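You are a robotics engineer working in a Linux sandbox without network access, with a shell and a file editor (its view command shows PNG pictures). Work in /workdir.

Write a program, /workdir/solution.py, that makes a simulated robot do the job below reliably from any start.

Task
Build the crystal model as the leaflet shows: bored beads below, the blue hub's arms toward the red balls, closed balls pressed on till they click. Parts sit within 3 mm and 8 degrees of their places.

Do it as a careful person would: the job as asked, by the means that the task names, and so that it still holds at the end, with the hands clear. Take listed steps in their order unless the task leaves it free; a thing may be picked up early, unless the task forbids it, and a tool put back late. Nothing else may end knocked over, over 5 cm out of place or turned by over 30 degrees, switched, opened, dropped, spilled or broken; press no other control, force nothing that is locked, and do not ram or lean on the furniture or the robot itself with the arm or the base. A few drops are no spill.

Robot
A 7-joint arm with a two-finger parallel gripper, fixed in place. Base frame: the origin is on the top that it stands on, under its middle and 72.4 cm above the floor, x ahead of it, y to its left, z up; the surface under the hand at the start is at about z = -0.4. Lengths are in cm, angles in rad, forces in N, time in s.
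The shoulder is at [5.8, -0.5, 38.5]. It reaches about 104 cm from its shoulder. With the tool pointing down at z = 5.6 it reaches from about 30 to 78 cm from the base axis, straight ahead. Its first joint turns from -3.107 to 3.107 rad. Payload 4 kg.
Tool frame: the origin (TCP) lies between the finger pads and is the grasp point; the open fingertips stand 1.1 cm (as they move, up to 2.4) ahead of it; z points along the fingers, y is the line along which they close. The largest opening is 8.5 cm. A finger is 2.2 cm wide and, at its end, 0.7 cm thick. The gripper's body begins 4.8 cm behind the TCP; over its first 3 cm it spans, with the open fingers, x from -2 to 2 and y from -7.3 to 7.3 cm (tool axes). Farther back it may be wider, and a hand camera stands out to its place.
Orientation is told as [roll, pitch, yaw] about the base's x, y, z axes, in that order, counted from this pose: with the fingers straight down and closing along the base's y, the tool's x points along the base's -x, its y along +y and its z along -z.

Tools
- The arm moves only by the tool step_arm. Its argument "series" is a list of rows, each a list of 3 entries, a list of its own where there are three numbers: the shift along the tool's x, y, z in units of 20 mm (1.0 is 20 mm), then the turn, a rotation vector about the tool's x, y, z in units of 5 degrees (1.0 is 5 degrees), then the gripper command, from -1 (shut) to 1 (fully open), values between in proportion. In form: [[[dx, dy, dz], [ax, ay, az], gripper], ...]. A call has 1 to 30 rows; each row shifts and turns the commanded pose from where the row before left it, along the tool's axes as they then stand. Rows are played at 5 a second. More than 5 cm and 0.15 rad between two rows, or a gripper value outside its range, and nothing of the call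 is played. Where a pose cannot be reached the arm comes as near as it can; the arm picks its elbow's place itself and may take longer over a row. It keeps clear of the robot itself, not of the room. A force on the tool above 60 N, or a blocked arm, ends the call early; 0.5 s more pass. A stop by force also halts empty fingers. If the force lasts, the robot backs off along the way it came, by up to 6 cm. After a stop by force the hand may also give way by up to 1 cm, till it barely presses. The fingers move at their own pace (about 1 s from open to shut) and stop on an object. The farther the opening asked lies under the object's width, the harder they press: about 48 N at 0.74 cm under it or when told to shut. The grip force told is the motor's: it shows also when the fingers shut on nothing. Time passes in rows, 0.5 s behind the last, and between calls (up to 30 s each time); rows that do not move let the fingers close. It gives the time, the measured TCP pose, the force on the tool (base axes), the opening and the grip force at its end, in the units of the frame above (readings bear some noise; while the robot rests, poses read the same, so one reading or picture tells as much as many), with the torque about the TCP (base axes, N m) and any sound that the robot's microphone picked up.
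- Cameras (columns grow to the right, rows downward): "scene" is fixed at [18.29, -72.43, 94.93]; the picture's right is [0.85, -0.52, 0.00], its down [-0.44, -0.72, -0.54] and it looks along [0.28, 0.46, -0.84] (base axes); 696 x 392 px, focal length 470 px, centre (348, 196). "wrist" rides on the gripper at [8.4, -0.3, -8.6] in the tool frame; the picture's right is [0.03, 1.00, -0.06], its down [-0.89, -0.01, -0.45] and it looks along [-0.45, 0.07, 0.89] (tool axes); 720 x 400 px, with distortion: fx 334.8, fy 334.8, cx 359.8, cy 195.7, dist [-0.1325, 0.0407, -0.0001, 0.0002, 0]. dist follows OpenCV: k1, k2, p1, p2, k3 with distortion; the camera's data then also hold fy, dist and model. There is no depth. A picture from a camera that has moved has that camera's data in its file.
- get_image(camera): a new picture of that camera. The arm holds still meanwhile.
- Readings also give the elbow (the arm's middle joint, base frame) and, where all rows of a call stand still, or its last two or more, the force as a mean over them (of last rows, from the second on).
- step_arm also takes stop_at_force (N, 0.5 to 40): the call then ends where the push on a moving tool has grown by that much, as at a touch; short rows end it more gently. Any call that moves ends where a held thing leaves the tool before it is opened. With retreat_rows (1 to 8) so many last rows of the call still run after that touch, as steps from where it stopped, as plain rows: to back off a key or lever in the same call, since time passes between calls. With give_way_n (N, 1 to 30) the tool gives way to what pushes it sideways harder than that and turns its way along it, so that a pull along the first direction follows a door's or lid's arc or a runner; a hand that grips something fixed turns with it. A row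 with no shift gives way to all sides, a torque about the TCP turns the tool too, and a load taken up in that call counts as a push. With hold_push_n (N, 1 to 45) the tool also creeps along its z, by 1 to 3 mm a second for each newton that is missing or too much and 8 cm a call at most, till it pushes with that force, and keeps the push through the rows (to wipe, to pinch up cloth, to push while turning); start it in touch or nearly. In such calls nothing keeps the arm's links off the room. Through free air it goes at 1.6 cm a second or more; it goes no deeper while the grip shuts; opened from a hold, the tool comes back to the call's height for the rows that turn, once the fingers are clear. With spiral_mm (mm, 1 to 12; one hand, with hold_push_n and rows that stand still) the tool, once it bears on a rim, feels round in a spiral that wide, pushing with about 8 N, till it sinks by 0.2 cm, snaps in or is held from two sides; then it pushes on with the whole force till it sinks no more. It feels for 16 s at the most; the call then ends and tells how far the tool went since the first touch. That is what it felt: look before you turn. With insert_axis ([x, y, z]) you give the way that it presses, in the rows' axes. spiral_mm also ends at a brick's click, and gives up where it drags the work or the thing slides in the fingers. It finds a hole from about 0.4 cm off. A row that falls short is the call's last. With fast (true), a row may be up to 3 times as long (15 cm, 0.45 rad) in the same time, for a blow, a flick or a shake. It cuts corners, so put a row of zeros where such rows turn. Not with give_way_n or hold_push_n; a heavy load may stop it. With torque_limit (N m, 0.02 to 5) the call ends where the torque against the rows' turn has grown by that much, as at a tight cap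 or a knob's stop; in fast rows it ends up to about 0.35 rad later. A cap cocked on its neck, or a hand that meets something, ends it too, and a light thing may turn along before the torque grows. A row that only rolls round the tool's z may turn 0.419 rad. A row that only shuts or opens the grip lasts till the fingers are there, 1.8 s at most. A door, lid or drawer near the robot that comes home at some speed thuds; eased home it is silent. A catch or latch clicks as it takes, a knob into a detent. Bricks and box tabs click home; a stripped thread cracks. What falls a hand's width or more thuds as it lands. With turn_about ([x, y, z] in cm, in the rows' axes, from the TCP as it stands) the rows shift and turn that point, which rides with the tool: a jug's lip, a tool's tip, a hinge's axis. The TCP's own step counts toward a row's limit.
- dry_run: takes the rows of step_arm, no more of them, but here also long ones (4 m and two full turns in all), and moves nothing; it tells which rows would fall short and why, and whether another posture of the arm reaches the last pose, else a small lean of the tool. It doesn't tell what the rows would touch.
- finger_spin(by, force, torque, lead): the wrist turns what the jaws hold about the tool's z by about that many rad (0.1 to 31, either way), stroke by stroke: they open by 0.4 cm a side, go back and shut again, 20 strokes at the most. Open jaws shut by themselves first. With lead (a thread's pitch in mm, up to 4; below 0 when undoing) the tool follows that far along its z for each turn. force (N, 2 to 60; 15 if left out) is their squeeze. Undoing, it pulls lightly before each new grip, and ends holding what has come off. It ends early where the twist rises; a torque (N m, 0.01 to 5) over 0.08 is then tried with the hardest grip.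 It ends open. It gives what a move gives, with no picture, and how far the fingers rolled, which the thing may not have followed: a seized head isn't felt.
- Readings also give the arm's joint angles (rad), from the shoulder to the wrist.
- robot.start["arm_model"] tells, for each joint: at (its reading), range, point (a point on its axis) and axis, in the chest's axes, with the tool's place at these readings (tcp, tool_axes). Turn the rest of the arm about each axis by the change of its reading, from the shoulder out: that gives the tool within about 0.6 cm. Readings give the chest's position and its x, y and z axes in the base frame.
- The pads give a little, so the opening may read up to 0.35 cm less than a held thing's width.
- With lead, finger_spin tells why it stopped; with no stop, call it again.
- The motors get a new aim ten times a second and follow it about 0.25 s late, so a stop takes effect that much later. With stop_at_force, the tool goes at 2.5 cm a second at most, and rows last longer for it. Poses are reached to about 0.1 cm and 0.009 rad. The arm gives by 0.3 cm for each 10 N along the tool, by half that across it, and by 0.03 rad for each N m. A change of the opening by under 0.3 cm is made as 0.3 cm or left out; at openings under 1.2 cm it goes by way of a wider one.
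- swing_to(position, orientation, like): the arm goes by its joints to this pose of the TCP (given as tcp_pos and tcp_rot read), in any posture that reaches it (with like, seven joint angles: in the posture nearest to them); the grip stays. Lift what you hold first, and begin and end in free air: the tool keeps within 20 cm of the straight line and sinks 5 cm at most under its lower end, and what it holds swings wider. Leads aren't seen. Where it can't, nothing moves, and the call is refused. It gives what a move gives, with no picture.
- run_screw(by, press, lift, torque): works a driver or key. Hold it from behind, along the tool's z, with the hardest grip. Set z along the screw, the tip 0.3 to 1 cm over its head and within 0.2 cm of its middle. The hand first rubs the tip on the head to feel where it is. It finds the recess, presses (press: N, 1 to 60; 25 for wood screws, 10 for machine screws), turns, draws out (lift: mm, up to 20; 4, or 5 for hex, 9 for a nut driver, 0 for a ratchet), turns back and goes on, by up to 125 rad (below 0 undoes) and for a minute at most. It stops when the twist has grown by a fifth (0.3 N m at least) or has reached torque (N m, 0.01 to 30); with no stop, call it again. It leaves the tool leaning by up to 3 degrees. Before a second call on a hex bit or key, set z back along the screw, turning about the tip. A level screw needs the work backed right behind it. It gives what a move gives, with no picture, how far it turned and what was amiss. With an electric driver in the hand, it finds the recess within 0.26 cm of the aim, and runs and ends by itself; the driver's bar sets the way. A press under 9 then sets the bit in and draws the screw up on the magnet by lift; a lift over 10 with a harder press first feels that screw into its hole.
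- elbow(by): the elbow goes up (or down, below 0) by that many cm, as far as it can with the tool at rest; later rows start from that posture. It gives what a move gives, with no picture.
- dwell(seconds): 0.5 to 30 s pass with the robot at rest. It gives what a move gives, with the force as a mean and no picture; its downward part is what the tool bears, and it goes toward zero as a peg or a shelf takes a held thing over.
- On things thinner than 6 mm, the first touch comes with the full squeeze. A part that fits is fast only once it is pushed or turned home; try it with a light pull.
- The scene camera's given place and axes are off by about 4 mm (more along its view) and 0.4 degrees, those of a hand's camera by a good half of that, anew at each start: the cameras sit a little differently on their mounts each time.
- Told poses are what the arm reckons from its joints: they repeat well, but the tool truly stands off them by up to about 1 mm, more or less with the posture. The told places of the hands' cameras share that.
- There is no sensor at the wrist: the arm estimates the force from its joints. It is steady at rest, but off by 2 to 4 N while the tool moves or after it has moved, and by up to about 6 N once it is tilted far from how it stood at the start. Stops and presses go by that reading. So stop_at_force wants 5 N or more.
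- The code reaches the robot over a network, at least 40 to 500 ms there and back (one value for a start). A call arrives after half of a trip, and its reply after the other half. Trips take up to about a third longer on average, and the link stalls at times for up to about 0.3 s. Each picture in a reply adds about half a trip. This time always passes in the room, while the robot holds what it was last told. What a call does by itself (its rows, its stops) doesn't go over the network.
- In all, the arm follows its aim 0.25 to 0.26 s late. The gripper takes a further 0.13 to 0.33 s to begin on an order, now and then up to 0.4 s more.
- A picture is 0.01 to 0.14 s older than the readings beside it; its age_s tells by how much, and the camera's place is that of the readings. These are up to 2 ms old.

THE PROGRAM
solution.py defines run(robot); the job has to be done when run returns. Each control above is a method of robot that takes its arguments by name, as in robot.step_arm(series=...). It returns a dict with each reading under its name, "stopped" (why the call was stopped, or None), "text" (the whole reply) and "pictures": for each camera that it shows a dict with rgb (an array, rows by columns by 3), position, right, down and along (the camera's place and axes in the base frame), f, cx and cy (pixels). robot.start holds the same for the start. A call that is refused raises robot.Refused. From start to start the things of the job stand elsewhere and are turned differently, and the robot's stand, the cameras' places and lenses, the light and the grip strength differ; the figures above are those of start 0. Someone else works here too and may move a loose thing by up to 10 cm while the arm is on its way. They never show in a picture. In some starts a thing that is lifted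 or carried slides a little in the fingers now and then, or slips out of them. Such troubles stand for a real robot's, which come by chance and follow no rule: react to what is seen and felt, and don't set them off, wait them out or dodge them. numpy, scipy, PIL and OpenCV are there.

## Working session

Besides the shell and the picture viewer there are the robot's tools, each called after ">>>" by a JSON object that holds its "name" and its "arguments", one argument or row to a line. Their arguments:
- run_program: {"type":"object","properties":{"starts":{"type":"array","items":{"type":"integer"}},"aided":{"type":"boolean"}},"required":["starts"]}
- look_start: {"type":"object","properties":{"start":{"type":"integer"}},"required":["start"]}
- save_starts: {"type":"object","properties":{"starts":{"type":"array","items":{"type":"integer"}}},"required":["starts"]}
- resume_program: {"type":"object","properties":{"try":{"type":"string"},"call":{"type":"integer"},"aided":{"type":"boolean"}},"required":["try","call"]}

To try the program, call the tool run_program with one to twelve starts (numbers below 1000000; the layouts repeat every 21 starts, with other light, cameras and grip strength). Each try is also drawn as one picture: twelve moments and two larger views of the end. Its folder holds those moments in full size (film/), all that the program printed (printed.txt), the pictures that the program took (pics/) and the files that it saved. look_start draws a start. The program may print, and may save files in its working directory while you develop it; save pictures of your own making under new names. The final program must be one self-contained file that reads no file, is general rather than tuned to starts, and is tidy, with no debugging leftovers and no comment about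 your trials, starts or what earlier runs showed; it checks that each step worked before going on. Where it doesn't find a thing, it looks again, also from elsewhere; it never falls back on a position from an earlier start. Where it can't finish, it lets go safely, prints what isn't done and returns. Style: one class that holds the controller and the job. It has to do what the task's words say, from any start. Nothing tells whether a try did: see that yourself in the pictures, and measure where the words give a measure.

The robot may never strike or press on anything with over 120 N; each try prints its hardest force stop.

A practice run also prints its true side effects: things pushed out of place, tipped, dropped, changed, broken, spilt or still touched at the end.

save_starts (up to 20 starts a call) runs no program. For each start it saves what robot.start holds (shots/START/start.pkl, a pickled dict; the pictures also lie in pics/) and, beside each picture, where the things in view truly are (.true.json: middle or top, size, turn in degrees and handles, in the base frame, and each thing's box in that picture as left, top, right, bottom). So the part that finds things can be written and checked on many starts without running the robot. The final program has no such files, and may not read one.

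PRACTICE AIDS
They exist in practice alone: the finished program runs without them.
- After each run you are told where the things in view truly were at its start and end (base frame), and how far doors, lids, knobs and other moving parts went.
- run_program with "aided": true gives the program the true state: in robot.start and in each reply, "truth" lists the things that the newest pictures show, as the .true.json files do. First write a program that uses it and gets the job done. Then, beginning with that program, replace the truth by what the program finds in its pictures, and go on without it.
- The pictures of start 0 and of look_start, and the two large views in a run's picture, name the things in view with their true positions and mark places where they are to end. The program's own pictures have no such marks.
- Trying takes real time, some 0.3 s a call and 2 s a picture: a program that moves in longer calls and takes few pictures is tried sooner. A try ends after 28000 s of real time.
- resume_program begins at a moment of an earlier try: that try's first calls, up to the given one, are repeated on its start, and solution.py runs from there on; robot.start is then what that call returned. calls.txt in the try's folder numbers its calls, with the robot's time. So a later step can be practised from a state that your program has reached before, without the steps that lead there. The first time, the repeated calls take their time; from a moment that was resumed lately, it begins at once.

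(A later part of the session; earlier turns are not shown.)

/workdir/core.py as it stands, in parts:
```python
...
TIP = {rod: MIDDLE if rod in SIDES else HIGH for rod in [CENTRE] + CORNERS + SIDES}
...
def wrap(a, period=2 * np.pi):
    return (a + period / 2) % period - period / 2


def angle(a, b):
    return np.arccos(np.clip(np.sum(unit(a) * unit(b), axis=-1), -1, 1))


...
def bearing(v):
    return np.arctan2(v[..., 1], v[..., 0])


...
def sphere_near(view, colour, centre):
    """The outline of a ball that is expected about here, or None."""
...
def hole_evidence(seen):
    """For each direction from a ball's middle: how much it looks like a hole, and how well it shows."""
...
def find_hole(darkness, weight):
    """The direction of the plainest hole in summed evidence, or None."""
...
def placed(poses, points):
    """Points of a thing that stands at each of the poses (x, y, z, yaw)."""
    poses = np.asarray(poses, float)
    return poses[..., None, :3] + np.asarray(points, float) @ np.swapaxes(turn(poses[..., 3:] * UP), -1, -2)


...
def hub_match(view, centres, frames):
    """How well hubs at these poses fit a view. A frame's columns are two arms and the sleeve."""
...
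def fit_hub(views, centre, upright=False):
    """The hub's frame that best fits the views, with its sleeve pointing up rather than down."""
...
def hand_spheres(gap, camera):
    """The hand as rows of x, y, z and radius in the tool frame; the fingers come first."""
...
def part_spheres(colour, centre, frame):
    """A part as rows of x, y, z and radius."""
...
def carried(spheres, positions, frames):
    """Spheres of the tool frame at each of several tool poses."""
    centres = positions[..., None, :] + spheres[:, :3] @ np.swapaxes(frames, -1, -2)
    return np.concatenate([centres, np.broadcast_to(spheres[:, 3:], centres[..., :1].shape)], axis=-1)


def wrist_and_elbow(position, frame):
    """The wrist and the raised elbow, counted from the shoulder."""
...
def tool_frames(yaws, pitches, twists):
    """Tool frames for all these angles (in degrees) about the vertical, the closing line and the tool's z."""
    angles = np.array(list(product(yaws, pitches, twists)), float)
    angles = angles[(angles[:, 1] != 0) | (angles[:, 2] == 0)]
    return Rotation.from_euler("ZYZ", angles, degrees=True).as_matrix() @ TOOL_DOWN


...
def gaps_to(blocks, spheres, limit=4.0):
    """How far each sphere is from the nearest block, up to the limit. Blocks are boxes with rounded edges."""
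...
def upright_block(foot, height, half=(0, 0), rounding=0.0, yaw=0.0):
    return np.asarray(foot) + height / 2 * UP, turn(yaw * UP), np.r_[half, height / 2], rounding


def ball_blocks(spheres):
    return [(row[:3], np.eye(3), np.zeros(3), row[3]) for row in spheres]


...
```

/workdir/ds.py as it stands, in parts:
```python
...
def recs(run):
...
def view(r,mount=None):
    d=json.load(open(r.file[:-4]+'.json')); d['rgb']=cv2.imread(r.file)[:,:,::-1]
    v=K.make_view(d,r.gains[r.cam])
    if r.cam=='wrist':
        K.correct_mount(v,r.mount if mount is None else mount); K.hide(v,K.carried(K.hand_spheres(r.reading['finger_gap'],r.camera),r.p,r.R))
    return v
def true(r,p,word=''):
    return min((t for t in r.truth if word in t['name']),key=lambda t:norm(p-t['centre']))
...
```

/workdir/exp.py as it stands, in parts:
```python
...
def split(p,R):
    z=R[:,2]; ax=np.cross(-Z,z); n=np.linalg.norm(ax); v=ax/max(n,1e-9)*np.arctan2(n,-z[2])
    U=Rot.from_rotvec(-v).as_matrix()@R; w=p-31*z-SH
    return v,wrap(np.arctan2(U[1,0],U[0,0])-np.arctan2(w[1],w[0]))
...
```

```bash
cd /workdir && grep -n "ADDED" runs/010_start8/log.txt | cut -c1-200; awk '/> add blue/,/ADDED \(.red., \(0, 5\)/' runs/010_start8/log.txt | cut -c1-190 | head -130
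```

```text
87: ADDED ('red', (0, 0), 4.4) TRUE red bead err [ 0.03 -0.    0.18] yaw -143.0 tilt 0 cpu 5
130: ADDED ('green', (5, 5), 4.4) TRUE green bead err [-0.07 -0.01  0.16] yaw -97.0 tilt 0 cpu 5
172: ADDED ('green', (-5, 5), 4.4) TRUE green bead err [-0.07  0.05  0.12] yaw -2.0 tilt 0 cpu 6
215: ADDED ('green', (-5, -5), 4.4) TRUE green bead err [-0.2  -0.07  0.12] yaw -89.0 tilt 0 cpu 6
408: ADDED ('green', (5, -5), 4.4) TRUE green bead err [-0.12  0.02  0.13] yaw 102.0 tilt 0 cpu 17
467: ADDED ('blue', (0, 0), 9.4) TRUE blue hub err [-0.09  0.05  0.13] yaw 139.0 tilt 0 cpu 18
515: ADDED ('red', (5, 0), 9.4) TRUE red ball err [-0.07 -0.02  0.04] yaw 145.0 tilt 0 cpu 19
582: ADDED ('red', (0, 5), 9.4) TRUE red ball err [-0.08 -0.01  0.03] yaw -6.0 tilt 0 cpu 19
630: ADDED ('red', (-5, 0), 9.4) TRUE red ball err [-0.04  0.05  0.02] yaw 21.0 tilt 0 cpu 20
681: ADDED ('red', (0, -5), 9.4) TRUE red ball err [-0.13  0.05  0.02] yaw -145.0 tilt 0 cpu 20
727: ADDED ('red', (0, 0), 14.4) TRUE red ball err [-0.08  0.03  0.02] yaw -52.0 tilt 0 cpu 21
775: ADDED ('green', (5, 5), 14.4) TRUE green ball err [-0.07 -0.02  0.03] yaw 155.0 tilt 0 cpu 22
823: ADDED ('green', (-5, 5), 14.4) TRUE green ball err [-0.1   0.08  0.02] yaw -97.0 tilt 0 cpu 22
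868: ADDED ('green', (-5, -5), 14.4) TRUE green ball err [-0.18  0.02  0.03] yaw -116.0 tilt 0 cpu 23
985: ADDED ('green', (5, -5), 14.4) TRUE green ball err [-0.07  0.01  0.03] yaw -34.0 tilt 0 cpu 25
 > add blue hub (0, 0) 9.40
   > fetch blue hub
     > next_part blue hub
     < next_part <blue [72.01 -3.39 -0.47] n1 hole None d0 f0>
     > inspect <blue [72.01 -3.39 -0.47] n1 hole None d0 f1> 0.60 3
       > look_at [72.01 -3.39 -0.47] 0.85 0.60 21
         #232 t321 1 [50.44, -6.16, 20.32] [-0.004, 0.002, 3.072] F [2.1, 0.0, 2.6] g 8.52 0.1 q   
         #234 t323 7 [72.86, -0.7, 10.27] [0.0, -0.213, -2.445] F [0.5, 0.5, 0.3] g 8.52 0.1 q [ 0.   1.4 -0.   0.4  0.2  1.5  0.6]  
         #235 img wrist
       !! a part is not where it was
     !! a part is not where it was
   !! a part is not where it was
 PRINT trouble: a part is not where it was
 > add blue hub (0, 0) 9.40
   > fetch blue hub
     > next_part blue hub
     < next_part <blue [67.07  1.19  3.41] n1 hole None d0 f0>
     > inspect <blue [67.07  1.19  3.41] n1 hole None d0 f1> 0.60 3
       > look_at [67.07  1.19  3.41] 0.92 0.60 21
         #237 t325 3 [67.34, 4.39, 14.08] [0.077, -0.195, -2.454] F [0.2, 0.7, 3.2] g 8.52 0.1 q   
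         #238 img wrist
     > stance <blue [67.1   1.21  3.44] n2 hole None d0 f1> hub
     < stance z[0. 0. 1.]
     > pick <blue [67.1   1.21  3.44] n2 hole None d0 f1> generator
       #240 t328 5 [67.08, 1.09, 13.33] [0.003, 0.0, -3.081] F [0.1, 0.0, 2.1] g 8.52 0.1 q [ 0.   1.   0.   1.2 -0.   1.   0.1]  
       #241 img wrist
       #242 t330 1 [67.06, 1.14, 13.33] [0.003, 0.0, -3.083] F [0.7, 0.0, 1.9] g 2.6 0.1 q   
       #243 t333 2 [67.1, 1.24, 8.37] [0.003, 0.0, -3.083] F [1.3, 0.2, 4.0] g 2.6 0.1 q   
       #244 t334 1 [67.08, 1.22, 7.35] [0.003, 0.0, -3.083] F [0.8, 0.0, 3.8] g 2.6 0.1 q   
       #245 t335 1 [67.08, 1.22, 7.36] [0.003, 0.0, -3.083] F [0.9, -0.1, 4.0] g 1.16 50.0 q   
       #246 t336 1 [67.09, 1.22, 8.41] [0.003, 0.0, -3.083] F [1.8, 0.7, 2.1] g 1.16 49.4 q   
       #247 t337 2 [67.11, 1.2, 13.36] [0.003, -0.002, -3.083] F [1.2, -1.8, 1.5] g 1.16 49.9 q   
     < pick True
     LOAD [ 0.04 -0.    3.89] lean 0 TRUE blue hub err [-0.05 -0.01  6.07] yaw 165.0 tilt 0
   > thread hub (0, 0) 9.40
     > hover hub (0, 0) 9.40
       #249 t339 4 [67.15, 1.22, 23.88] [0.003, -0.002, -3.083] F [1.1, -0.7, 1.9] g 1.16 49.5 q   
       #250 t341 7 [43.55, -7.26, 24.82] [0.002, 0.003, 2.81] F [0.9, 0.0, 3.1] g 1.16 49.6 q [-0.1  0.4  0.1  2.  -0.1  0.8 -0.1]  
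     < hover z[-0. -0. -1.]
     #251 img wrist
     > track_base list
       fit_base d [ 0.03  0.03 -0.02] -0.04 share 0.70
     BASE [43.61 -7.15 -0.07] 53.04 TRUE crystal model base err [-0.09  0.05  0.03] yaw -127.0 tilt 0
     > measure_load view
     LOAD [ 0.03 -0.02  3.94] lean 0 TRUE blue hub err [-0.11  0.03 -0.02] yaw 140.0 tilt 0
     > settle [43.58 -7.15 22.35] z[-0. -0. -1.]
       #252 t342 1 [43.61, -7.21, 22.29] [0.0, 0.0, 2.81] F [2.3, -0.4, 3.8] g 1.16 49.9 q   
       #253 t343 1 [43.62, -7.22, 22.33] [0.0, 0.0, 2.81] F [2.3, -0.5, 4.0] g 1.16 50.2 q   
       #254 t344 1 [43.61, -7.21, 22.32] [0.0, 0.0, 2.81] F [2.0, -0.4, 4.0] g 1.16 49.8 q   
       #255 t345 1 [43.61, -7.22, 22.32] [0.0, 0.0, 2.81] F [2.2, -0.4, 4.2] g 1.16 49.2 q   
     AT [43.64 -7.21 18.38] TRUE blue hub err [-0.06  0.09 -2.52] yaw 140.0 tilt 0
     #256 t347 8 [43.57, -7.19, 20.78] [0.007, 0.002, 2.81] F [1.7, 1.2, 3.9] g 1.16 49.8 q   
     #257 t351 3 [43.59, -7.14, 13.21] [0.007, 0.0, 2.81] F [-0.1, 0.1, 3.0] g 1.16 49.8 q   
   #258 t352 1 [43.58, -7.13, 13.21] [0.007, 0.0, 2.812] F [-0.2, 0.2, 3.2] g 2.04 0.1 q   
   #259 t354 3 [43.55, -7.14, 20.37] [0.007, 0.002, 2.81] F [0.7, 1.0, 2.5] g 2.04 0.1 q   
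   #260 img wrist
   > is_seated view blue (0, 0) 9.40
   < is_seated True
 ADDED ('blue', (0, 0), 9.4) TRUE blue hub err [-0.09  0.05  0.13] yaw 139.0 tilt 0 cpu 18
 > add red ball (5, 0) 9.40
   > fetch red ball
     > next_part red ball
     < next_part <red [55.67  0.12  2.39] n10 hole None d0 f0>
     > stance <red [55.67  0.12  2.39] n10 hole None d0 f1> ball
     < stance z[0. 0. 1.]
     > pick <red [55.67  0.12  2.39] n10 hole None d0 f1> generator
       #262 t356 8 [55.69, 0.09, 19.81] [-0.003, -0.003, -2.517] F [1.9, 0.5, 1.9] g 2.04 0.0 q [-0.1  0.7 -0.2  1.6  0.1  0.9  0.5]  
       #263 t358 4 [55.72, 0.07, 9.72] [-0.002, 0.0, -2.512] F [1.2, 0.1, 2.9] g 2.04 0.0 q   
       #264 img wrist
       #265 t359 1 [55.62, 0.08, 9.69] [-0.002, 0.0, -2.512] F [1.3, -0.1, 2.7] g 4.45 0.1 q   
       #266 t362 2 [55.71, 0.14, 4.69] [-0.002, 0.0, -2.512] F [0.2, 1.0, 3.2] g 4.45 0.1 q   
       #267 t363 1 [55.68, 0.15, 3.76] [-0.002, 0.0, -2.512] F [1.6, 0.4, 2.8] g 4.45 0.1 q   
       #268 t365 1 [55.67, 0.14, 3.79] [-0.002, 0.0, -2.512] F [1.4, 0.4, 3.1] g 2.96 50.6 q   
       #269 t366 1 [55.71, 0.12, 4.77] [-0.002, 0.002, -2.512] F [1.6, -0.7, 3.4] g 2.96 49.4 q   
       #270 t367 2 [55.71, 0.14, 9.78] [-0.002, 0.0, -2.513] F [2.7, -0.2, 1.4] g 2.96 49.5 q   
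     < pick True
     LOAD [-0.01  0.    1.4 ] lean 0 TRUE red ball err [0.   0.04 5.88] yaw 162.0 tilt 0
   > thread ball (5, 0) 9.40
     > hover ball (5, 0) 9.40
       #272 t368 2 [55.6, 0.07, 14.86] [-0.002, 0.0, -2.512] F [-0.7, -1.0, 2.6] g 2.96 49.5 q   
       #273 t370 3 [46.56, -3.21, 20.09] [-0.003, -0.004, -2.81] F [2.1, 0.8, 2.1] g 2.96 50.2 q   
     < hover z[-0.  0. -1.]
     #274 img wrist
     > track_base list
       fit_base d [ 0.02 -0.07  0.04] 0.00 share 0.44
     BASE [43.62 -7.22 -0.06] 53.04 TRUE crystal model base err [-0.08 -0.02  0.04] yaw -127.0 tilt 0
     > measure_load view
     LOAD [0.06 0.   1.35] lean 0 TRUE red ball err [ 0.02  0.01 -0.06] yaw 145.0 tilt 0
     > settle [46.57 -3.24 12.57] z[-0.  0. -1.]
       #275 t372 4 [46.65, -3.24, 12.52] [-0.001, -0.002, -2.808] F [0.0, 0.5, 2.8] g 2.96 49.5 q   
       #276 t372 1 [46.62, -3.24, 12.52] [-0.001, -0.002, -2.808] F [-0.1, 0.5, 2.8] g 2.96 50.0 q   
       #277 t373 1 [46.63, -3.24, 12.52] [-0.001, -0.002, -2.808] F [-0.1, 0.5, 2.8] g 2.96 50.1 q   
       #278 t374 1 [46.56, -3.23, 12.63] [-0.002, 0.0, -2.808] F [0.3, 0.9, 2.9] g 2.96 49.9 q   
     AT [46.62 -3.21 11.28] TRUE red ball err [ 0.02 -0.01 -7.52] yaw 145.0 tilt 0
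     #279 t376 9 [46.59, -3.24, 10.96] [-0.002, 0.001, -2.806] F [1.3, 0.5, 4.5] g 2.96 49.4 q   
     #280 t377 1 [46.58, -3.23, 10.76] [-0.002, 0.003, -2.806] F [2.1, 0.6, 5.8] g 2.96 49.8 q   
   > press
     #281 t378 1 [46.6, -3.23, 10.74] [-0.002, 0.001, -2.806] F [-0.2, 0.6, 15.7] g 2.96 49.8 q   
     #282 t379 1 [46.64, -3.19, 10.59] [-0.002, 0.005, -2.806] F [-2.7, 0.7, 25.7] g 2.96 49.4 q   {'heard': 'snap'}
     #283 t380 1 [46.64, -3.18, 10.59] [-0.002, 0.005, -2.806] F [0.2, 0.1, 14.1] g 2.96 49.9 q   
   < press True
   #284 t382 1 [46.63, -3.18, 10.58] [-0.002, 0.003, -2.806] F [1.1, -0.4, 4.6] g 3.8 0.2 q   
   #285 t383 4 [46.62, -3.22, 20.03] [-0.002, 0.003, -2.806] F [1.3, 0.5, 1.0] g 3.8 0.1 q   
   #286 img wrist
   > is_seated view red (5, 0) 9.40
   < is_seated True
 ADDED ('red', (5, 0), 9.4) TRUE red ball err [-0.07 -0.02  0.04] yaw 145.0 tilt 0 cpu 19
 > add red ball (0, 5) 9.40
   > fetch red ball
     > next_part red ball
     < next_part <red [ 23.71 -15.07   2.42] n8 hole None d0 f0>
     > stance <red [ 23.71 -15.07   2.42] n8 hole None d0 f1> ball
     < stance z[0. 0. 1.]
     > pick <red [ 23.71 -15.07   2.42] n8 hole None d0 f1> generator
       #288 t386 9 [24.26, -15.7, 19.66] [0.0, -0.139, 2.356] F [1.3, -1.0, 3.4] g 3.8 0.0 q [-0.5  0.3  0.2  2.3 -0.1  0.6  0.1]  
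       #289 t388 4 [24.29, -15.69, 9.53] [0.002, -0.143, 2.358] F [0.1, -0.8, 2.5] g 3.8 0.1 q   
       #290 img wrist
       #291 t389 1 [24.29, -15.65, 9.51] [0.0, -0.141, 2.358] F [-0.1, -0.5, 2.8] g 4.39 0.0 q   
       #292 t392 2 [23.81, -15.23, 4.68] [0.002, -0.141, 2.358] F [1.6, 2.0, 3.4] g 4.39 0.1 q   
       #293 t393 1 [23.83, -15.14, 3.66] [0.0, -0.141, 2.358] F [1.2, 1.3, 3.4] g 4.39 0.1 q   
       #294 t395 1 [23.83, -15.15, 3.69] [0.0, -0.141, 2.358] F [1.4, 1.1, 3.8] g 2.96 49.8 q   
       #295 t395 1 [23.8, -15.14, 4.71] [0.0, -0.141, 2.358] F [1.2, 2.9, 3.5] g 2.96 50.6 q   
       #296 t397 3 [24.39, -15.66, 9.68] [0.0, -0.141, 2.358] F [2.5, -1.2, 1.2] g 2.96 49.8 q   
     < pick True
     LOAD [0.06 0.   1.28] lean 8 TRUE red ball err [ 0.61 -0.48  5.91] yaw -49.0 tilt 0
   > thread ball (0, 5) 9.40
     > hover ball (0, 5) 9.40
       #298 t399 4 [24.31, -15.65, 19.84] [0.0, -0.141, 2.358] F [1.0, 0.1, 2.0] g 2.96 49.9 q   
       #299 t400 6 [39.78, -4.2, 19.9] [0.004, -0.143, 3.11] F [1.2, 0.4, 0.9] g 2.96 49.3 q [-0.1  0.5  0.   2.   0.   0.8  0.1]  
     < hover z[-0.14  0.   -0.99]
```

View /workdir/data/010_start8/film.png

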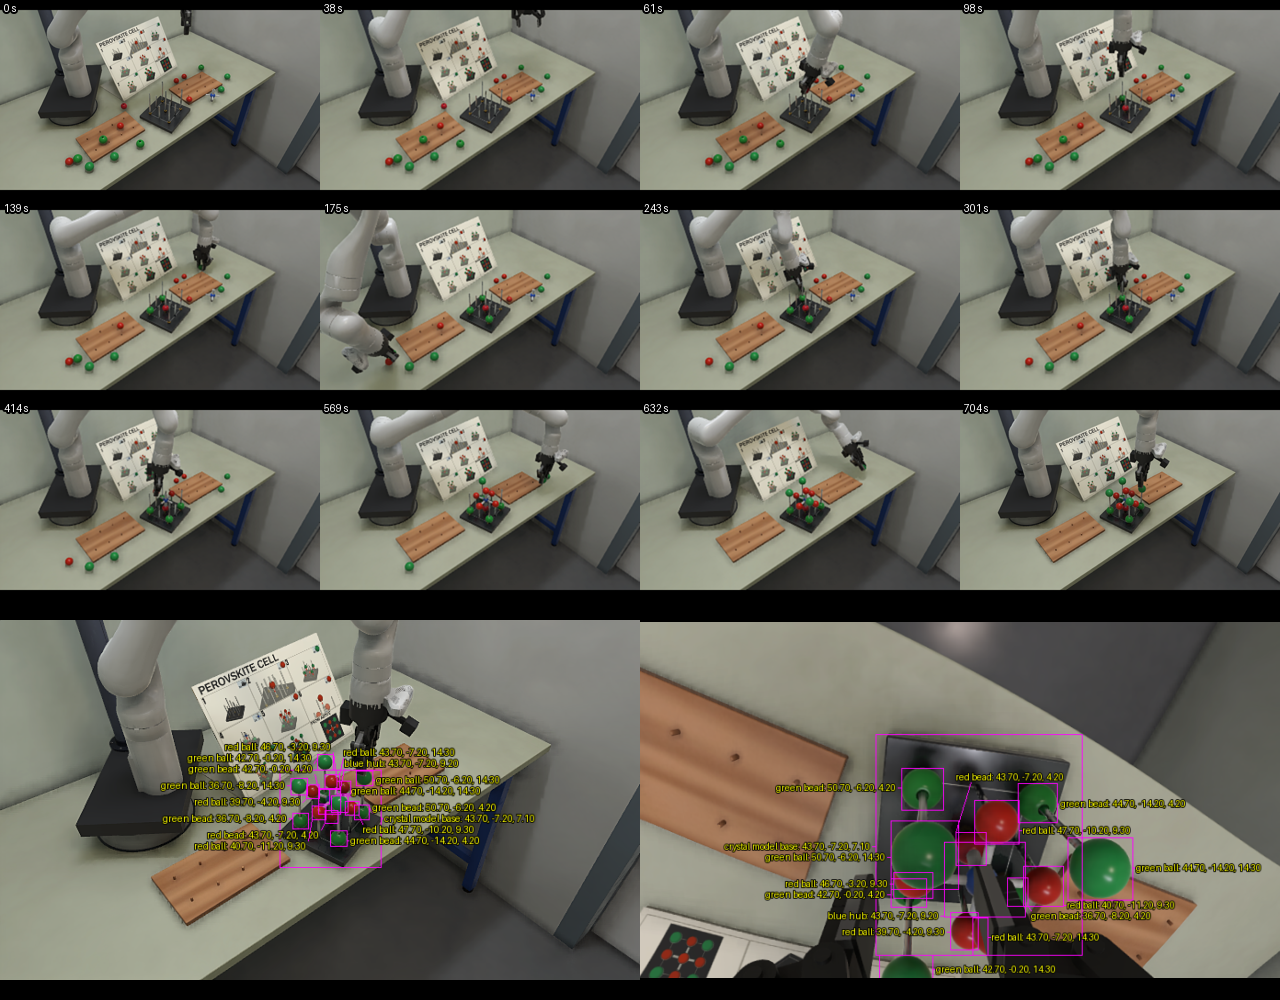

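```bash
cd /workdir && cat > t6.py <<'E'
from ds import *
import sys
for s in sys.argv[1:]:
    print(s); last=None
    for r in recs(s):
        if not r.truth or len(r.built)<5: continue
        h=[t for t in r.truth if 'hub' in t['name']]; b=[t for t in r.truth if 'base' in t['name']]
        if not h or not b or 'add' not in r.stack or 'fetch' in r.stack: continue
        h,b=h[0],b[0]
        d=(r.p-np.array(b['centre']))*K.LEVEL
        phi=np.degrees(K.wrap(K.bearing(r.R[:,1])-K.bearing(d)-np.pi/2,np.pi))
        print('  #%d'%r.n,len(r.built),r.stack[-1],'hub yaw err %.0f'%K.wrap(h['yaw']-b['yaw'],90),'tilt',h['tilt'],np.array(h['centre'])-b['centre'],'phi %.0f'%phi,'lean %.0f'%np.degrees(K.angle(r.R[:,2],-K.UP)), r.held[1] if r.held else '')
E
python3 t6.py data/010_start8 data/010_start12 | cut -c1-120
```

```text
data/010_start8
  #231 5 add hub yaw err 22 tilt 0 [23.5  8.4 -3.7] phi -13 lean 0 
  #251 5 thread hub yaw err -3 tilt 0 [ 0.  -0.1 13.8] phi -41 lean 0 [ 0.04 -0.    3.89]
  #260 6 add hub yaw err -4 tilt 0 [0.  0.  2.1] phi 3 lean 0 
  #274 6 thread hub yaw err -4 tilt 0 [0.  0.  2.1] phi -35 lean 0 [-0.01  0.    1.4 ]
  #286 7 add hub yaw err -3 tilt 0 [0.  0.  2.1] phi -35 lean 0 
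  #300 7 thread hub yaw err -3 tilt 0 [0.  0.  2.1] phi 36 lean 8 [0.06 0.   1.28]
  #307 7 thread hub yaw err -3 tilt 0 [0.  0.  2.1] phi 38 lean 8 [-0.25  0.05  1.65]
  #311 7 thread hub yaw err -3 tilt 0 [0.  0.  2.1] phi 36 lean 8 [-0.04  0.03  1.49]
  #323 8 add hub yaw err -3 tilt 0 [0.  0.  2.1] phi 35 lean 8 
  #337 8 thread hub yaw err -3 tilt 0 [0.  0.  2.1] phi 36 lean 0 [0.11 0.   1.31]
  #349 9 add hub yaw err -3 tilt 0 [0.  0.  2.1] phi 37 lean 0 
  #364 9 thread hub yaw err -3 tilt 0 [0.  0.  2.1] phi -41 lean 0 [0.   0.   1.43]
  #378 10 add hub yaw err 0 tilt 0 [0.  0.  2.1] phi -39 lean 0 
  #392 10 thread hub yaw err 0 tilt 0 [0.  0.  2.1] phi 55 lean 0 [-0.09  0.    1.39]
  #402 11 add hub yaw err 0 tilt 0 [0.  0.  2.1] phi 45 lean 0 
  #418 11 thread hub yaw err 0 tilt 0 [0.  0.  2.1] phi 81 lean 0 [ 0.01 -0.    1.12]
  #428 12 add hub yaw err 0 tilt 0 [0.  0.  2.1] phi 81 lean 0 
  #444 12 thread hub yaw err 0 tilt 0 [0.  0.  2.1] phi -75 lean 0 [-0.02  0.    1.16]
  #454 13 add hub yaw err 0 tilt 0 [0.  0.  2.1] phi -74 lean 0 
  #468 13 thread hub yaw err 0 tilt 0 [0.  0.  2.1] phi 51 lean 0 [ 0.01 -0.    1.11]
  #477 14 add hub yaw err 0 tilt 0 [0.  0.  2.1] phi 51 lean 0 
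  #535 14 thread hub yaw err 0 tilt 0 [0.  0.  2.1] phi -34 lean 0 [ 0.03 -0.    1.2 ]
  #546 15 add hub yaw err 0 tilt 0 [0.  0.  2.1] phi -34 lean 0 
data/010_start12
  #126 5 add hub yaw err 1 tilt 0 [22.6 21.2 -3.6] phi 26 lean 0 
  #138 5 thread hub yaw err -1 tilt 0 [-0.1  0.  13.9] phi 22 lean 0 [0.09 0.   3.98]
  #144 6 add hub yaw err 2 tilt 0 [0.  0.  2.1] phi 40 lean 0 
  #158 6 thread hub yaw err 2 tilt 0 [0.  0.  2.1] phi -35 lean 0 [ 0.   -0.    1.36]
  #172 7 add hub yaw err 2 tilt 0 [0.  0.  2.1] phi -35 lean 0 
  #187 7 thread hub yaw err 2 tilt 0 [0.  0.  2.1] phi 37 lean 0 [ 0.04 -0.    1.43]
  #199 8 add hub yaw err 1 tilt 0 [0.  0.  2.1] phi 38 lean 0 
  #213 8 thread hub yaw err 1 tilt 0 [0.  0.  2.1] phi 33 lean 0 [0.01 0.   1.3 ]
  #222 9 add hub yaw err 1 tilt 0 [0.  0.  2.1] phi 35 lean 0 
  #241 9 thread hub yaw err 1 tilt 0 [0.  0.  2.1] phi 39 lean 16 [0.16 0.   1.56]
  #248 9 thread hub yaw err 1 tilt 0 [0.  0.  2.1] phi 40 lean 16 [0.05 0.08 1.77]
  #258 10 add hub yaw err -4 tilt 0 [0.  0.  2.1] phi 42 lean 16 
  #272 10 thread hub yaw err -4 tilt 0 [0.  0.  2.1] phi -9 lean 8 [ 0.04 -0.    1.35]
  #281 11 add hub yaw err -4 tilt 0 [0.  0.  2.1] phi 10 lean 8 
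  #295 11 thread hub yaw err -4 tilt 0 [0.  0.  2.1] phi -61 lean 0 [ 0.   -0.    1.11]
  #305 12 add hub yaw err -4 tilt 0 [0.  0.  2.1] phi -62 lean 0 
  #320 12 thread hub yaw err -4 tilt 0 [0.  0.  2.1] phi 41 lean 8 [-0.02  0.    1.16]
  #338 13 add hub yaw err -5 tilt 0 [-0.1  0.   2.1] phi 42 lean 8 
  #352 13 thread hub yaw err -5 tilt 0 [-0.1  0.   2.1] phi 68 lean 0 [-0.02 -0.    1.09]
  #364 14 add hub yaw err -5 tilt 0 [-0.1  0.   2.1] phi 69 lean 0 
  #378 14 thread hub yaw err -5 tilt 0 [-0.1  0.   2.1] phi 24 lean 0 [ 0.01 -0.    1.11]
  #398 15 add hub yaw err -4 tilt 0 [0.  0.  2.1] phi 26 lean 0 
```

```bash
cd /workdir && grep -n "STOP" runs/010_start0/log.txt | cut -c1-260 | head; n=$(grep -n "STOP" runs/010_start0/log.txt | grep -i -v "touch" | head -1 | cut -d: -f1); sed -n "$((n-14)),$((n+8))p" runs/010_start0/log.txt | cut -c1-260; cat > t7.py <<'E'
from ds import *
import sys
for s in sorted(glob.glob('data/010*')):
    out=[]
    for r in recs(s):
        w,e=K.wrist_and_elbow(r.p,r.R); out.append((norm(e+K.SHOULDER-r.reading['elbow']),r.n,r.reading['joint angles'][2],(e+K.SHOULDER-r.reading['elbow'])[2]))
    o=np.array(out); print(s,np.percentile(o[:,0],[50,90,100]),o[np.argsort(-o[:,0])[:4]].tolist().__repr__()[:0],o[np.argsort(-o[:,0])[:4]].ravel())
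E
python3 t7.py
```

```text
362:         #163 t239 13 [2.63, -27.24, 9.11] [-0.557, -0.6, 1.355] F [-0.1, 0.0, -2.5] g 8.51 0.0 q [-2.3  1.  -0.2  1.8 -0.2  1.   0.3] STOP stopped in row 13: the arm was blocked (upper arm on something outside); the commanded pose is now the measure {'the
         #152 t220 21 [62.36, -14.4, 6.79] [0.831, -0.124, -1.805] F [0.0, -0.2, -3.1] g 8.51 0.1 q [ 0.4  1.3  0.8  2.1  0.3 -0.9  0.7]  
         #153 img wrist
       > look_at [ 70.01 -17.97   1.1 ] -2.67 1.20 21
         #155 t227 30 [66.93, -22.15, 9.94] [0.0, -0.417, 0.695] F [-0.7, -0.8, -1.0] g 8.51 0.0 q [-0.6  1.1 -0.1  1.3 -0.4  0.7 -1.6]  
         #156 img wrist
     > next_part green bead
     < next_part <green [  7.57 -23.63   2.32] n7 hole None d0 f0>
     > inspect <green [  7.57 -23.63   2.32] n7 hole None d0 f1> 1.20 4
       > look_at [  7.57 -23.63   2.32] -0.60 1.20 21
         #158 t229 4 [66.98, -22.09, 19.59] [-0.002, -0.417, 0.698] F [-0.5, -2.1, -0.9] g 8.51 0.0 q   
         #159 t233 15 [13.54, -27.05, 19.59] [-0.003, -0.628, 2.445] F [2.0, -0.7, -0.2] g 8.51 0.1 q [-1.3  0.7 -0.3  1.9  0.4  1.2  0. ]  
         #160 t234 4 [13.54, -27.1, 9.95] [-0.002, -0.63, 2.444] F [-1.1, -0.3, 0.6] g 8.51 0.0 q   
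         #161 img wrist
       > look_at [  7.58 -23.63   2.31] -2.40 1.20 21
         #163 t239 13 [2.63, -27.24, 9.11] [-0.557, -0.6, 1.355] F [-0.1, 0.0, -2.5] g 8.51 0.0 q [-2.3  1.  -0.2  1.8 -0.2  1.   0.3] STOP stopped in row 13: the arm was blocked (upper arm on something outside); the commanded pose is now the measure {'the upp
         !! the arm was stopped on its way
       !! the arm was stopped on its way
     !! the arm was stopped on its way
   !! the arm was stopped on its way
 PRINT trouble: the arm was stopped on its way
 > add green bead (5, -5) 4.40
   > fetch green bead
     > next_part green bead
data/010_start0 [ 2.81  8.3  24.44]  [ 24.44 153.     0.84   9.28  12.92  22.    -0.83   4.13   9.23  16.    -0.86   1.32   8.55  13.    -0.56   1.38]
data/010_start1 [ 6.67 10.19 13.55]  [ 13.55  16.    -1.     2.8   11.52 130.    -0.64   2.32  11.47 124.    -0.64   2.23  10.87 149.    -0.62   2.04]
data/010_start12 [ 5.46 10.87 15.6 ]  [ 15.6  262.     0.74   3.83  13.38  23.     1.02   2.98  12.18   1.     0.92   2.6   11.33 248.     0.6    2.28]
data/010_start13 [ 7.31 10.78 15.28]  [ 15.28   8.     1.06   4.08  15.   115.     0.88   4.4   14.93   5.     1.67   2.8   14.84 108.     0.87   4.33]
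data/010_start14 [ 4.31 11.29 19.08]  [ 19.08 270.    -1.01   9.44  19.02 276.    -1.     9.26  16.04 152.    -0.9    7.02  16.04 146.    -0.89   7.01]
data/010_start18 [13.77 17.72 22.4 ]  [ 22.4  132.    -0.99   9.36  20.5  126.    -1.04   9.44  20.21 142.    -1.1    6.33  20.   149.    -1.1    6.17]
data/010_start2 [ 3.68 10.63 13.44]  [13.44 18.   -0.91  2.98 11.53 37.   -0.66  2.26 11.3  41.   -0.63  2.18 11.22 45.   -0.62  2.11]
data/010_start8 [ 2.2   6.11 15.12]  [ 15.12 134.    -0.61   3.98  14.99 128.    -0.61   4.01  14.02 481.     0.76   4.78  12.3    1.    -0.82   2.87]
```

```bash
cd /workdir && cat > t6.py <<'E'
from ds import *
import sys
for s in sorted(glob.glob('data/010*')):
    R=recs(s)
    for a,r,c in zip(R,R[1:],R[2:]):
        if r.held and r.held[0]=='blue' and not a.held:
            f=lambda r:[(round(K.wrap(t['yaw']-np.degrees(K.bearing(r.R[:,1])),90),1),t['tilt']) for t in r.truth if 'hub' in t['name']]
            print(s,f(a),f(r),f(c),'lean %.0f'%np.degrees(K.angle(r.R[:,2],-K.UP)),r.stack[-1],r.reading['finger_gap'])
E
python3 t6.py; cat t5.py; grep -h "heard" runs/010*/log.txt | grep -o "'heard.*" | sort | uniq -c; grep -h "STOP" runs/010*/log.txt | grep -o "STOP.*" | sed 's/[0-9.]\+/N/g' | cut -c1-200| sort | uniq -c
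```

```text
data/010_start1 [(np.float64(37.1), 0)] [(np.float64(37.2), 0)] [(np.float64(35.1), 0)] lean 0 thread 1.2
data/010_start12 [(np.float64(7.5), 0)] [(np.float64(7.4), 0)] [(np.float64(10.6), 0)] lean 0 thread 1.25
data/010_start13 [(np.float64(-27.7), 0)] [(np.float64(-25.6), 0)] [(np.float64(-22.6), 0)] lean 8 thread 1.16
data/010_start14 [(np.float64(22.5), 61)] [(np.float64(41.0), 1)] [(np.float64(41.0), 0)] lean 48 put_down 1.24
data/010_start14 [(np.float64(27.8), 0)] [(np.float64(26.8), 0)] [(np.float64(26.9), 0)] lean 0 thread 1.15
data/010_start18 [(np.float64(27.2), 0)] [(np.float64(24.2), 0)] [(np.float64(23.1), 0)] lean 0 thread 1.15
data/010_start2 [(np.float64(-44.1), 0)] [(np.float64(-40.4), 0)] [(np.float64(-39.4), 0)] lean 0 thread 1.26
data/010_start8 [(np.float64(-18.5), 0)] [(np.float64(-21.0), 0)] [(np.float64(-22.0), 0)] lean 0 thread 1.16
from ds import *
for run in sorted(glob.glob('data/010_*')):
    out=[]
    for r in recs(run):
        if r.cam!='wrist' or r.base is None: continue
        held=r.held and r.held[0]=='blue'
        if held or (6<=len(r.built)<=10 and r.stack[-1] in('add','thread')):
            try: t=true(r,r.p,'hub')
            except ValueError: continue
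            v=view(r); c=r.p+r.R@r.held[1] if held else K.placed(r.base,[(0,0,9.3)])[0]
            F=K.fit_hub([v],c,True); e=K.wrap(np.degrees(K.bearing(F[:,0]))-t['yaw'],90)
            if held: print(run,r.stack[-1],'held: centre err',c-t['centre'],'tilt',t['tilt'],'yaw err %.1f'%e,'assumed %.1f'%K.wrap(np.degrees(K.bearing(r.R@r.held[2][:,0]))-t['yaw'],90),'to fingers %.1f'%K.wrap(np.degrees(K.bearing(r.R[:,1]))-t['yaw'],90),'match %.2f'%K.hub_match(v,c,F[None])[0],r.reading['finger_gap'])
            else: out.append('%.0f/%.0f(%.1f)'%(e,t['yaw'],K.hub_match(v,c,F[None])[0]))
    print('   ',*out)
     49 'heard': 'snap'}
      4 'heard': 'thud'}
      1 STOP stopped in row N: the arm was blocked (upper arm on something outside); the commanded pose is now the measure {'the upper arm leant on something, up to N N': '', 'hardest press of base, trunk or 
     50 STOP stopped in row N: the force on the tool changed by as much as was asked; the commanded pose now lies on the ro {'stopped in row N': "the force on the tool changed by as much as was asked; the com
```

```bash
cd /workdir && cat > t7.py <<'E'
from ds import *
cam=np.array([8.4,-.3,-8.6])
rods=[K.upright_block((*r,0),t-.2,rounding=.3) for r,t in K.TIP.items() if r!=(5,0)]
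hub=K.ball_blocks(K.part_spheres('blue',np.array([0,0,9.3]),np.eye(3)))
for depth in (1.15,1.4,1.7):
  for lean in (0,8,-8,16):
    print('depth',depth,'lean',lean)
    for name,bl,gaps in (('hub',hub,(3.0,3.8)),('rods .5',rods,(3.5,)),('rods .8',rods,(3.8,))):
        row=[]
        for phi in range(15,46,5):
            F=K.tool_frames([phi+180],[lean],[0])[0]
            row.append(min(K.gaps_to(bl,K.carried(K.hand_spheres(g,cam),np.array([5,0,9.4+z])-depth*F[:,2],F)).min() for g in gaps for z in np.arange(0,7,.5)))
        print('   %8s'%name,np.array(row))
E
python3 t7.py
```

```text
depth 1.15 lean 0
        hub [1.05 0.89 0.73 0.57 0.4  0.24 0.07]
    rods .5 [-0.32  0.03  0.41  0.8   1.17  1.34  1.47]
    rods .8 [-0.37  0.01  0.42  0.8   1.15  1.26  1.41]
depth 1.15 lean 8
        hub [1.05 0.89 0.73 0.56 0.4  0.23 0.06]
    rods .5 [-0.67 -0.62 -0.23  0.19  0.6   0.99  1.07]
    rods .8 [-0.74 -0.62 -0.21  0.21  0.63  0.88  0.99]
depth 1.15 lean -8
        hub [ 0.98  0.82  0.65  0.49  0.32  0.15 -0.02]
    rods .5 [-0.67 -0.62 -0.23  0.19  0.6   0.99  1.07]
    rods .8 [-0.74 -0.62 -0.21  0.21  0.63  0.88  0.99]
depth 1.15 lean 16
        hub [1.01 0.86 0.7  0.54 0.38 0.22 0.06]
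    rods .5 [-0.73 -0.63 -0.81 -0.39  0.04  0.46  0.68]
    rods .8 [-0.76 -0.67 -0.78 -0.35  0.09  0.52  0.58]
depth 1.4 lean 0
        hub [1.04 0.89 0.73 0.56 0.39 0.23 0.06]
    rods .5 [-0.32  0.03  0.41  0.8   1.17  1.34  1.47]
    rods .8 [-0.37  0.01  0.42  0.8   1.15  1.26  1.41]
depth 1.4 lean 8
        hub [1.05 0.89 0.73 0.57 0.41 0.24 0.08]
    rods .5 [-0.61 -0.59 -0.25  0.16  0.57  0.96  1.04]
    rods .8 [-0.73 -0.65 -0.24  0.18  0.6   0.86  0.96]
depth 1.4 lean -8
        hub [1.   0.84 0.67 0.51 0.34 0.17 0.  ]
    rods .5 [-0.61 -0.59 -0.25  0.16  0.57  0.96  1.04]
    rods .8 [-0.73 -0.65 -0.24  0.18  0.6   0.86  0.96]
depth 1.4 lean 16
        hub [1.02 0.86 0.7  0.53 0.37 0.2  0.03]
    rods .5 [-0.63 -0.57 -0.87 -0.46 -0.03  0.4   0.63]
    rods .8 [-0.76 -0.61 -0.82 -0.4   0.03  0.47  0.53]
depth 1.7 lean 0
        hub [1.06 0.9  0.74 0.58 0.41 0.25 0.08]
    rods .5 [-0.25  0.07  0.44  0.8   1.17  1.34  1.47]
    rods .8 [-0.29  0.06  0.42  0.8   1.15  1.26  1.41]
depth 1.7 lean 8
        hub [1.04 0.88 0.72 0.56 0.39 0.23 0.06]
    rods .5 [-0.57 -0.6  -0.27  0.12  0.53  0.93  1.  ]
    rods .8 [-0.64 -0.64 -0.26  0.15  0.57  0.83  0.92]
depth 1.7 lean -8
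        hub [1.02 0.87 0.7  0.54 0.37 0.2  0.03]
    rods .5 [-0.57 -0.6  -0.27  0.12  0.53  0.93  1.  ]
    rods .8 [-0.64 -0.64 -0.26  0.15  0.57  0.83  0.92]
depth 1.7 lean 16
        hub [1.02 0.87 0.71 0.55 0.39 0.22 0.05]
    rods .5 [-0.6  -0.58 -0.92 -0.53 -0.1   0.33  0.58]
    rods .8 [-0.69 -0.62 -0.84 -0.47 -0.04  0.4   0.48]
```

```bash
cd /workdir && python3 t5.py | cut -c1-200; cat > t7.py <<'E'
from ds import *
for run in sorted(glob.glob('data/010_*')):
    out=[];ab=[]
    for r in recs(run):
        if r.cam!='wrist' or r.base is None: continue
        if r.held and r.held[0]!='blue' and r.stack[-1]=='thread':
            v=view(r); c=r.p+r.R@r.held[1]; s=K.sphere_near(v,r.held[0],c); t=true(r,c,r.held[0])
            if s is None: out.append('NONE'); continue
            d,w=K.hole_evidence(s); h=K.find_hole(d*w,w)
            out.append('%s%d:%s(%.2f)'%(t['name'].split()[1][1],t['tilt'],'-' if h is None else round(np.degrees(K.angle(h,K.UP))),(d*w/(w+.01)).max()))
        if len(r.built)<6 and r.stack[-1]=='add':
            v=view(r); c=K.placed(r.base,[(0,0,9.3)])[0]; F=K.fit_hub([v],c,True); ab.append(K.hub_match(v,c,F[None])[0])
    print(run,*out[:24],'absent hub',np.array(ab))
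E
python3 t7.py; grep -n -B8 -A2 thud runs/010_start12/log.txt | cut -c1-200
```

```text
   
data/010_start1 thread held: centre err [-0.01  0.04 -0.02] tilt 0 yaw err -1.5 assumed -1.1 to fingers -37.2 match 2.40 1.2
    -0/-97(4.3) 0/-97(3.6) -0/-97(3.6) -0/-97(3.6) 0/-97(3.3) -0/-97(3.7) 0/-85(3.7) 1/-85(4.2) -1/-85(1.5) -0/-85(4.1) -1/-85(3.3) 0/-85(3.4) 0/-85(4.3)
data/010_start12 thread held: centre err [ 0.05  0.01 -0.04] tilt 0 yaw err -0.5 assumed 1.5 to fingers -7.4 match 2.71 1.25
    0/-47(4.0) 2/-47(3.5) -0/-47(4.0) 0/-47(4.0) 0/-48(4.1) 0/-48(3.4) 0/-48(4.1) -0/-48(3.6) -2/-48(1.7) 0/-53(4.2) 0/-53(4.1)
data/010_start13 thread held: centre err [ 0.03 -0.08  0.03] tilt 0 yaw err 0.0 assumed -1.1 to fingers 25.6 match 2.14 1.16
    0/42(4.2) 1/42(3.2) 0/42(0.8) 2/42(0.8) 0/42(1.0) 0/42(0.9) 1/42(0.8) 2/42(0.9) 1/42(3.3) 1/42(3.2) 1/42(3.2) -0/38(3.3) 0/38(3.5) 0/38(3.8) 0/38(3.9) 1/38(2.3) -1/29(3.2) -0/29(4.3) -1/29(3.5) -0
data/010_start14 put_down held: centre err [ 0.11 -0.01 -0.  ] tilt 1 yaw err -31.5 assumed 4.1 to fingers -41.0 match 0.49 1.24
data/010_start14 thread held: centre err [0.05 0.04 0.01] tilt 0 yaw err -0.0 assumed -0.1 to fingers -26.8 match 2.30 1.15
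    -0/41(4.3) 0/41(3.0) -0/41(1.0) -2/41(3.4) -0/41(3.7) -0/41(3.3) -0/41(4.1) -0/41(4.3) -0/41(2.6) -0/41(3.3) -0/41(4.2)
data/010_start18 thread held: centre err [-0.03 -0.01  0.01] tilt 0 yaw err -1.5 assumed 3.0 to fingers -24.2 match 2.16 1.15
    -1/39(3.6) 0/39(3.2) -0/41(2.9) -0/41(3.7) -0/41(4.1) 0/41(4.0) 0/41(4.3) 0/42(4.0) 0/42(4.4) 2/42(3.7) -0/42(3.6)
data/010_start2 thread held: centre err [ 0.   -0.09  0.05] tilt 0 yaw err 0.0 assumed -4.7 to fingers 40.4 match 1.80 1.26
    0/75(3.6) -0/75(4.0) -2/75(1.0) -2/75(0.9) 2/75(1.0) 2/75(1.0) -2/75(0.9) 2/75(0.9) 0/75(2.9) -0/78(3.0) -0/78(3.4) -1/78(3.3) -0/78(3.3) -2/78(2.5) -0/73(3.1) -0/73(1.8) 0/74(2.8)
data/010_start8 thread held: centre err [-0.1   0.01  0.03] tilt 0 yaw err 0.0 assumed 3.1 to fingers 21.0 match 2.54 1.16
    0/139(3.9) -1/139(3.1) 0/140(3.8) 0/140(4.0) -1/140(3.3) -1/140(3.4) 0/140(3.7) 0/140(2.9) 0/140(3.8) -0/140(3.8) 0/143(3.0) 0/143(3.6)
data/010_start0 e0:-(0.07) e0:2(0.72) e0:2(0.63) e0:7(0.48) absent hub [ 0.24 -0.61  0.25  0.22]
data/010_start1 e0:8(0.28) e0:1(0.55) e0:1(0.55) e0:1(0.57) e0:1(0.67) a0:-(0.00) a1:-(0.00) a1:-(0.00) a0:-(0.11) a0:-(0.11) a1:-(0.14) a0:-(0.04) a0:-(0.04) a0:68(0.25) a0:-(0.05) a0:-(0.03) a1:-(0.06) absent hub [ 0.22 -0.73  0.48  0.36  0.4 ]
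data/010_start12 e0:-(0.19) e0:2(0.69) e0:2(0.81) e0:4(0.56) e0:3(0.71) a1:-(0.00) a0:-(0.00) a0:-(0.20) a0:-(0.17) a1:-(0.13) a0:-(0.13) a0:-(0.10) a0:-(0.07) a1:-(0.00) a0:-(0.09) absent hub [0.29 0.36 0.59 0.48 0.24]
data/010_start13 e0:6(0.58) e0:3(0.64) e0:1(0.70) e0:2(0.60) e0:3(0.69) a71:-(0.09) a71:-(0.05) a71:-(0.04) a71:-(0.05) a71:-(0.02) a71:-(0.05) a71:-(0.03) a0:-(0.06) a3:-(0.07) a3:-(0.01) a0:-(0.06) a0:-(0.05) a71:-(0.01) a71:-(0.03) a71:-(0.07) a71:-(0.04) a0:-(0.00) a0:-(0.07) a0:-(0.00) absent hub [ 0.24  0.41 -0.78  0.21  0.42]
data/010_start14 e0:1(0.57) e0:1(0.64) e0:0(0.73) e0:1(0.62) e0:3(0.48) a0:-(0.04) a2:-(0.03) a0:-(0.01) a0:-(0.10) a0:-(0.01) a0:-(0.09) a1:-(0.04) a0:-(0.11) a0:58(0.21) a0:-(0.12) absent hub [ 0.15  0.51 -0.74  0.4   0.47]
data/010_start18 e0:-(0.15) e0:1(0.65) e0:0(0.56) e0:1(0.67) e1:2(0.61) a0:-(0.03) a0:-(0.00) a0:-(0.00) a2:-(0.02) a0:58(0.24) a0:-(0.00) a1:-(0.06) a1:-(0.03) a1:-(0.05) a1:-(0.04) absent hub [ 0.26  0.53 -0.47 -0.14  0.19]
data/010_start2 e0:8(0.42) e0:8(0.38) e0:-(0.16) e0:1(0.77) e0:3(0.60) e0:1(0.63) e0:1(0.49) a124:56(0.64) a124:57(0.62) a124:57(0.63) a124:56(0.63) a123:57(0.62) a124:56(0.63) a123:56(0.63) a0:-(0.04) a0:-(0.06) a1:-(0.11) a0:-(0.02) a61:65(0.20) absent hub [-0.07 -0.83  0.52  0.24 -0.07]
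data/010_start8 e0:5(0.51) e0:2(0.61) e0:7(0.48) e0:1(0.65) e0:1(0.71) a0:-(0.01) a0:-(0.14) a0:-(0.15) a1:-(0.13) a0:-(0.00) a0:-(0.02) a0:-(0.11) a0:-(0.08) a0:-(0.07) a0:-(0.01) a1:-(0.01) absent hub [ 0.42  0.26 -0.43  0.35  0.02]
75-     > settle [39.04 14.15 17.65] z[-0.41  0.01 -0.91]
76-       #38 t57 1 [39.09, 14.11, 17.62] [0.002, -0.422, 3.117] F [1.4, -1.1, 0.9] g 2.75 46.7 q   
77-       #39 t58 1 [39.1, 14.11, 17.63] [0.002, -0.422, 3.117] F [1.5, -1.1, 1.1] g 2.75 46.8 q   
78-       #40 t59 1 [39.1, 14.1, 17.63] [0.002, -0.422, 3.117] F [1.5, -1.1, 1.1] g 2.75 47.0 q   
79-       #41 t60 1 [39.1, 14.11, 17.63] [0.002, -0.422, 3.117] F [1.5, -1.0, 1.0] g 2.75 46.6 q   
80-     AT [38.54 14.15 16.02] TRUE red bead err [-0.06 -0.05 -2.58] yaw -157.0 tilt 0
81-     #42 t62 8 [38.98, 14.21, 16.08] [0.002, -0.415, 3.117] F [-1.6, -0.3, 2.6] g 2.75 46.8 q   
82-     #43 t64 3 [38.98, 14.2, 14.68] [0.002, -0.414, 3.117] F [-0.4, -0.1, -0.1] g 2.75 47.1 q  STOP stopped in row 2: the force on the tool changed by as much as was asked; the commanded pose now l
83:   #44 t65 1 [39.08, 14.08, 14.64] [0.002, -0.414, 3.117] F [0.5, 0.2, -0.1] g 3.81 0.1 q   {'heard': 'thud'}
84-   #45 t67 3 [39.05, 14.12, 20.15] [0.002, -0.412, 3.117] F [0.8, 0.0, -1.5] g 3.81 0.0 q   
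85-   #46 img wrist
```

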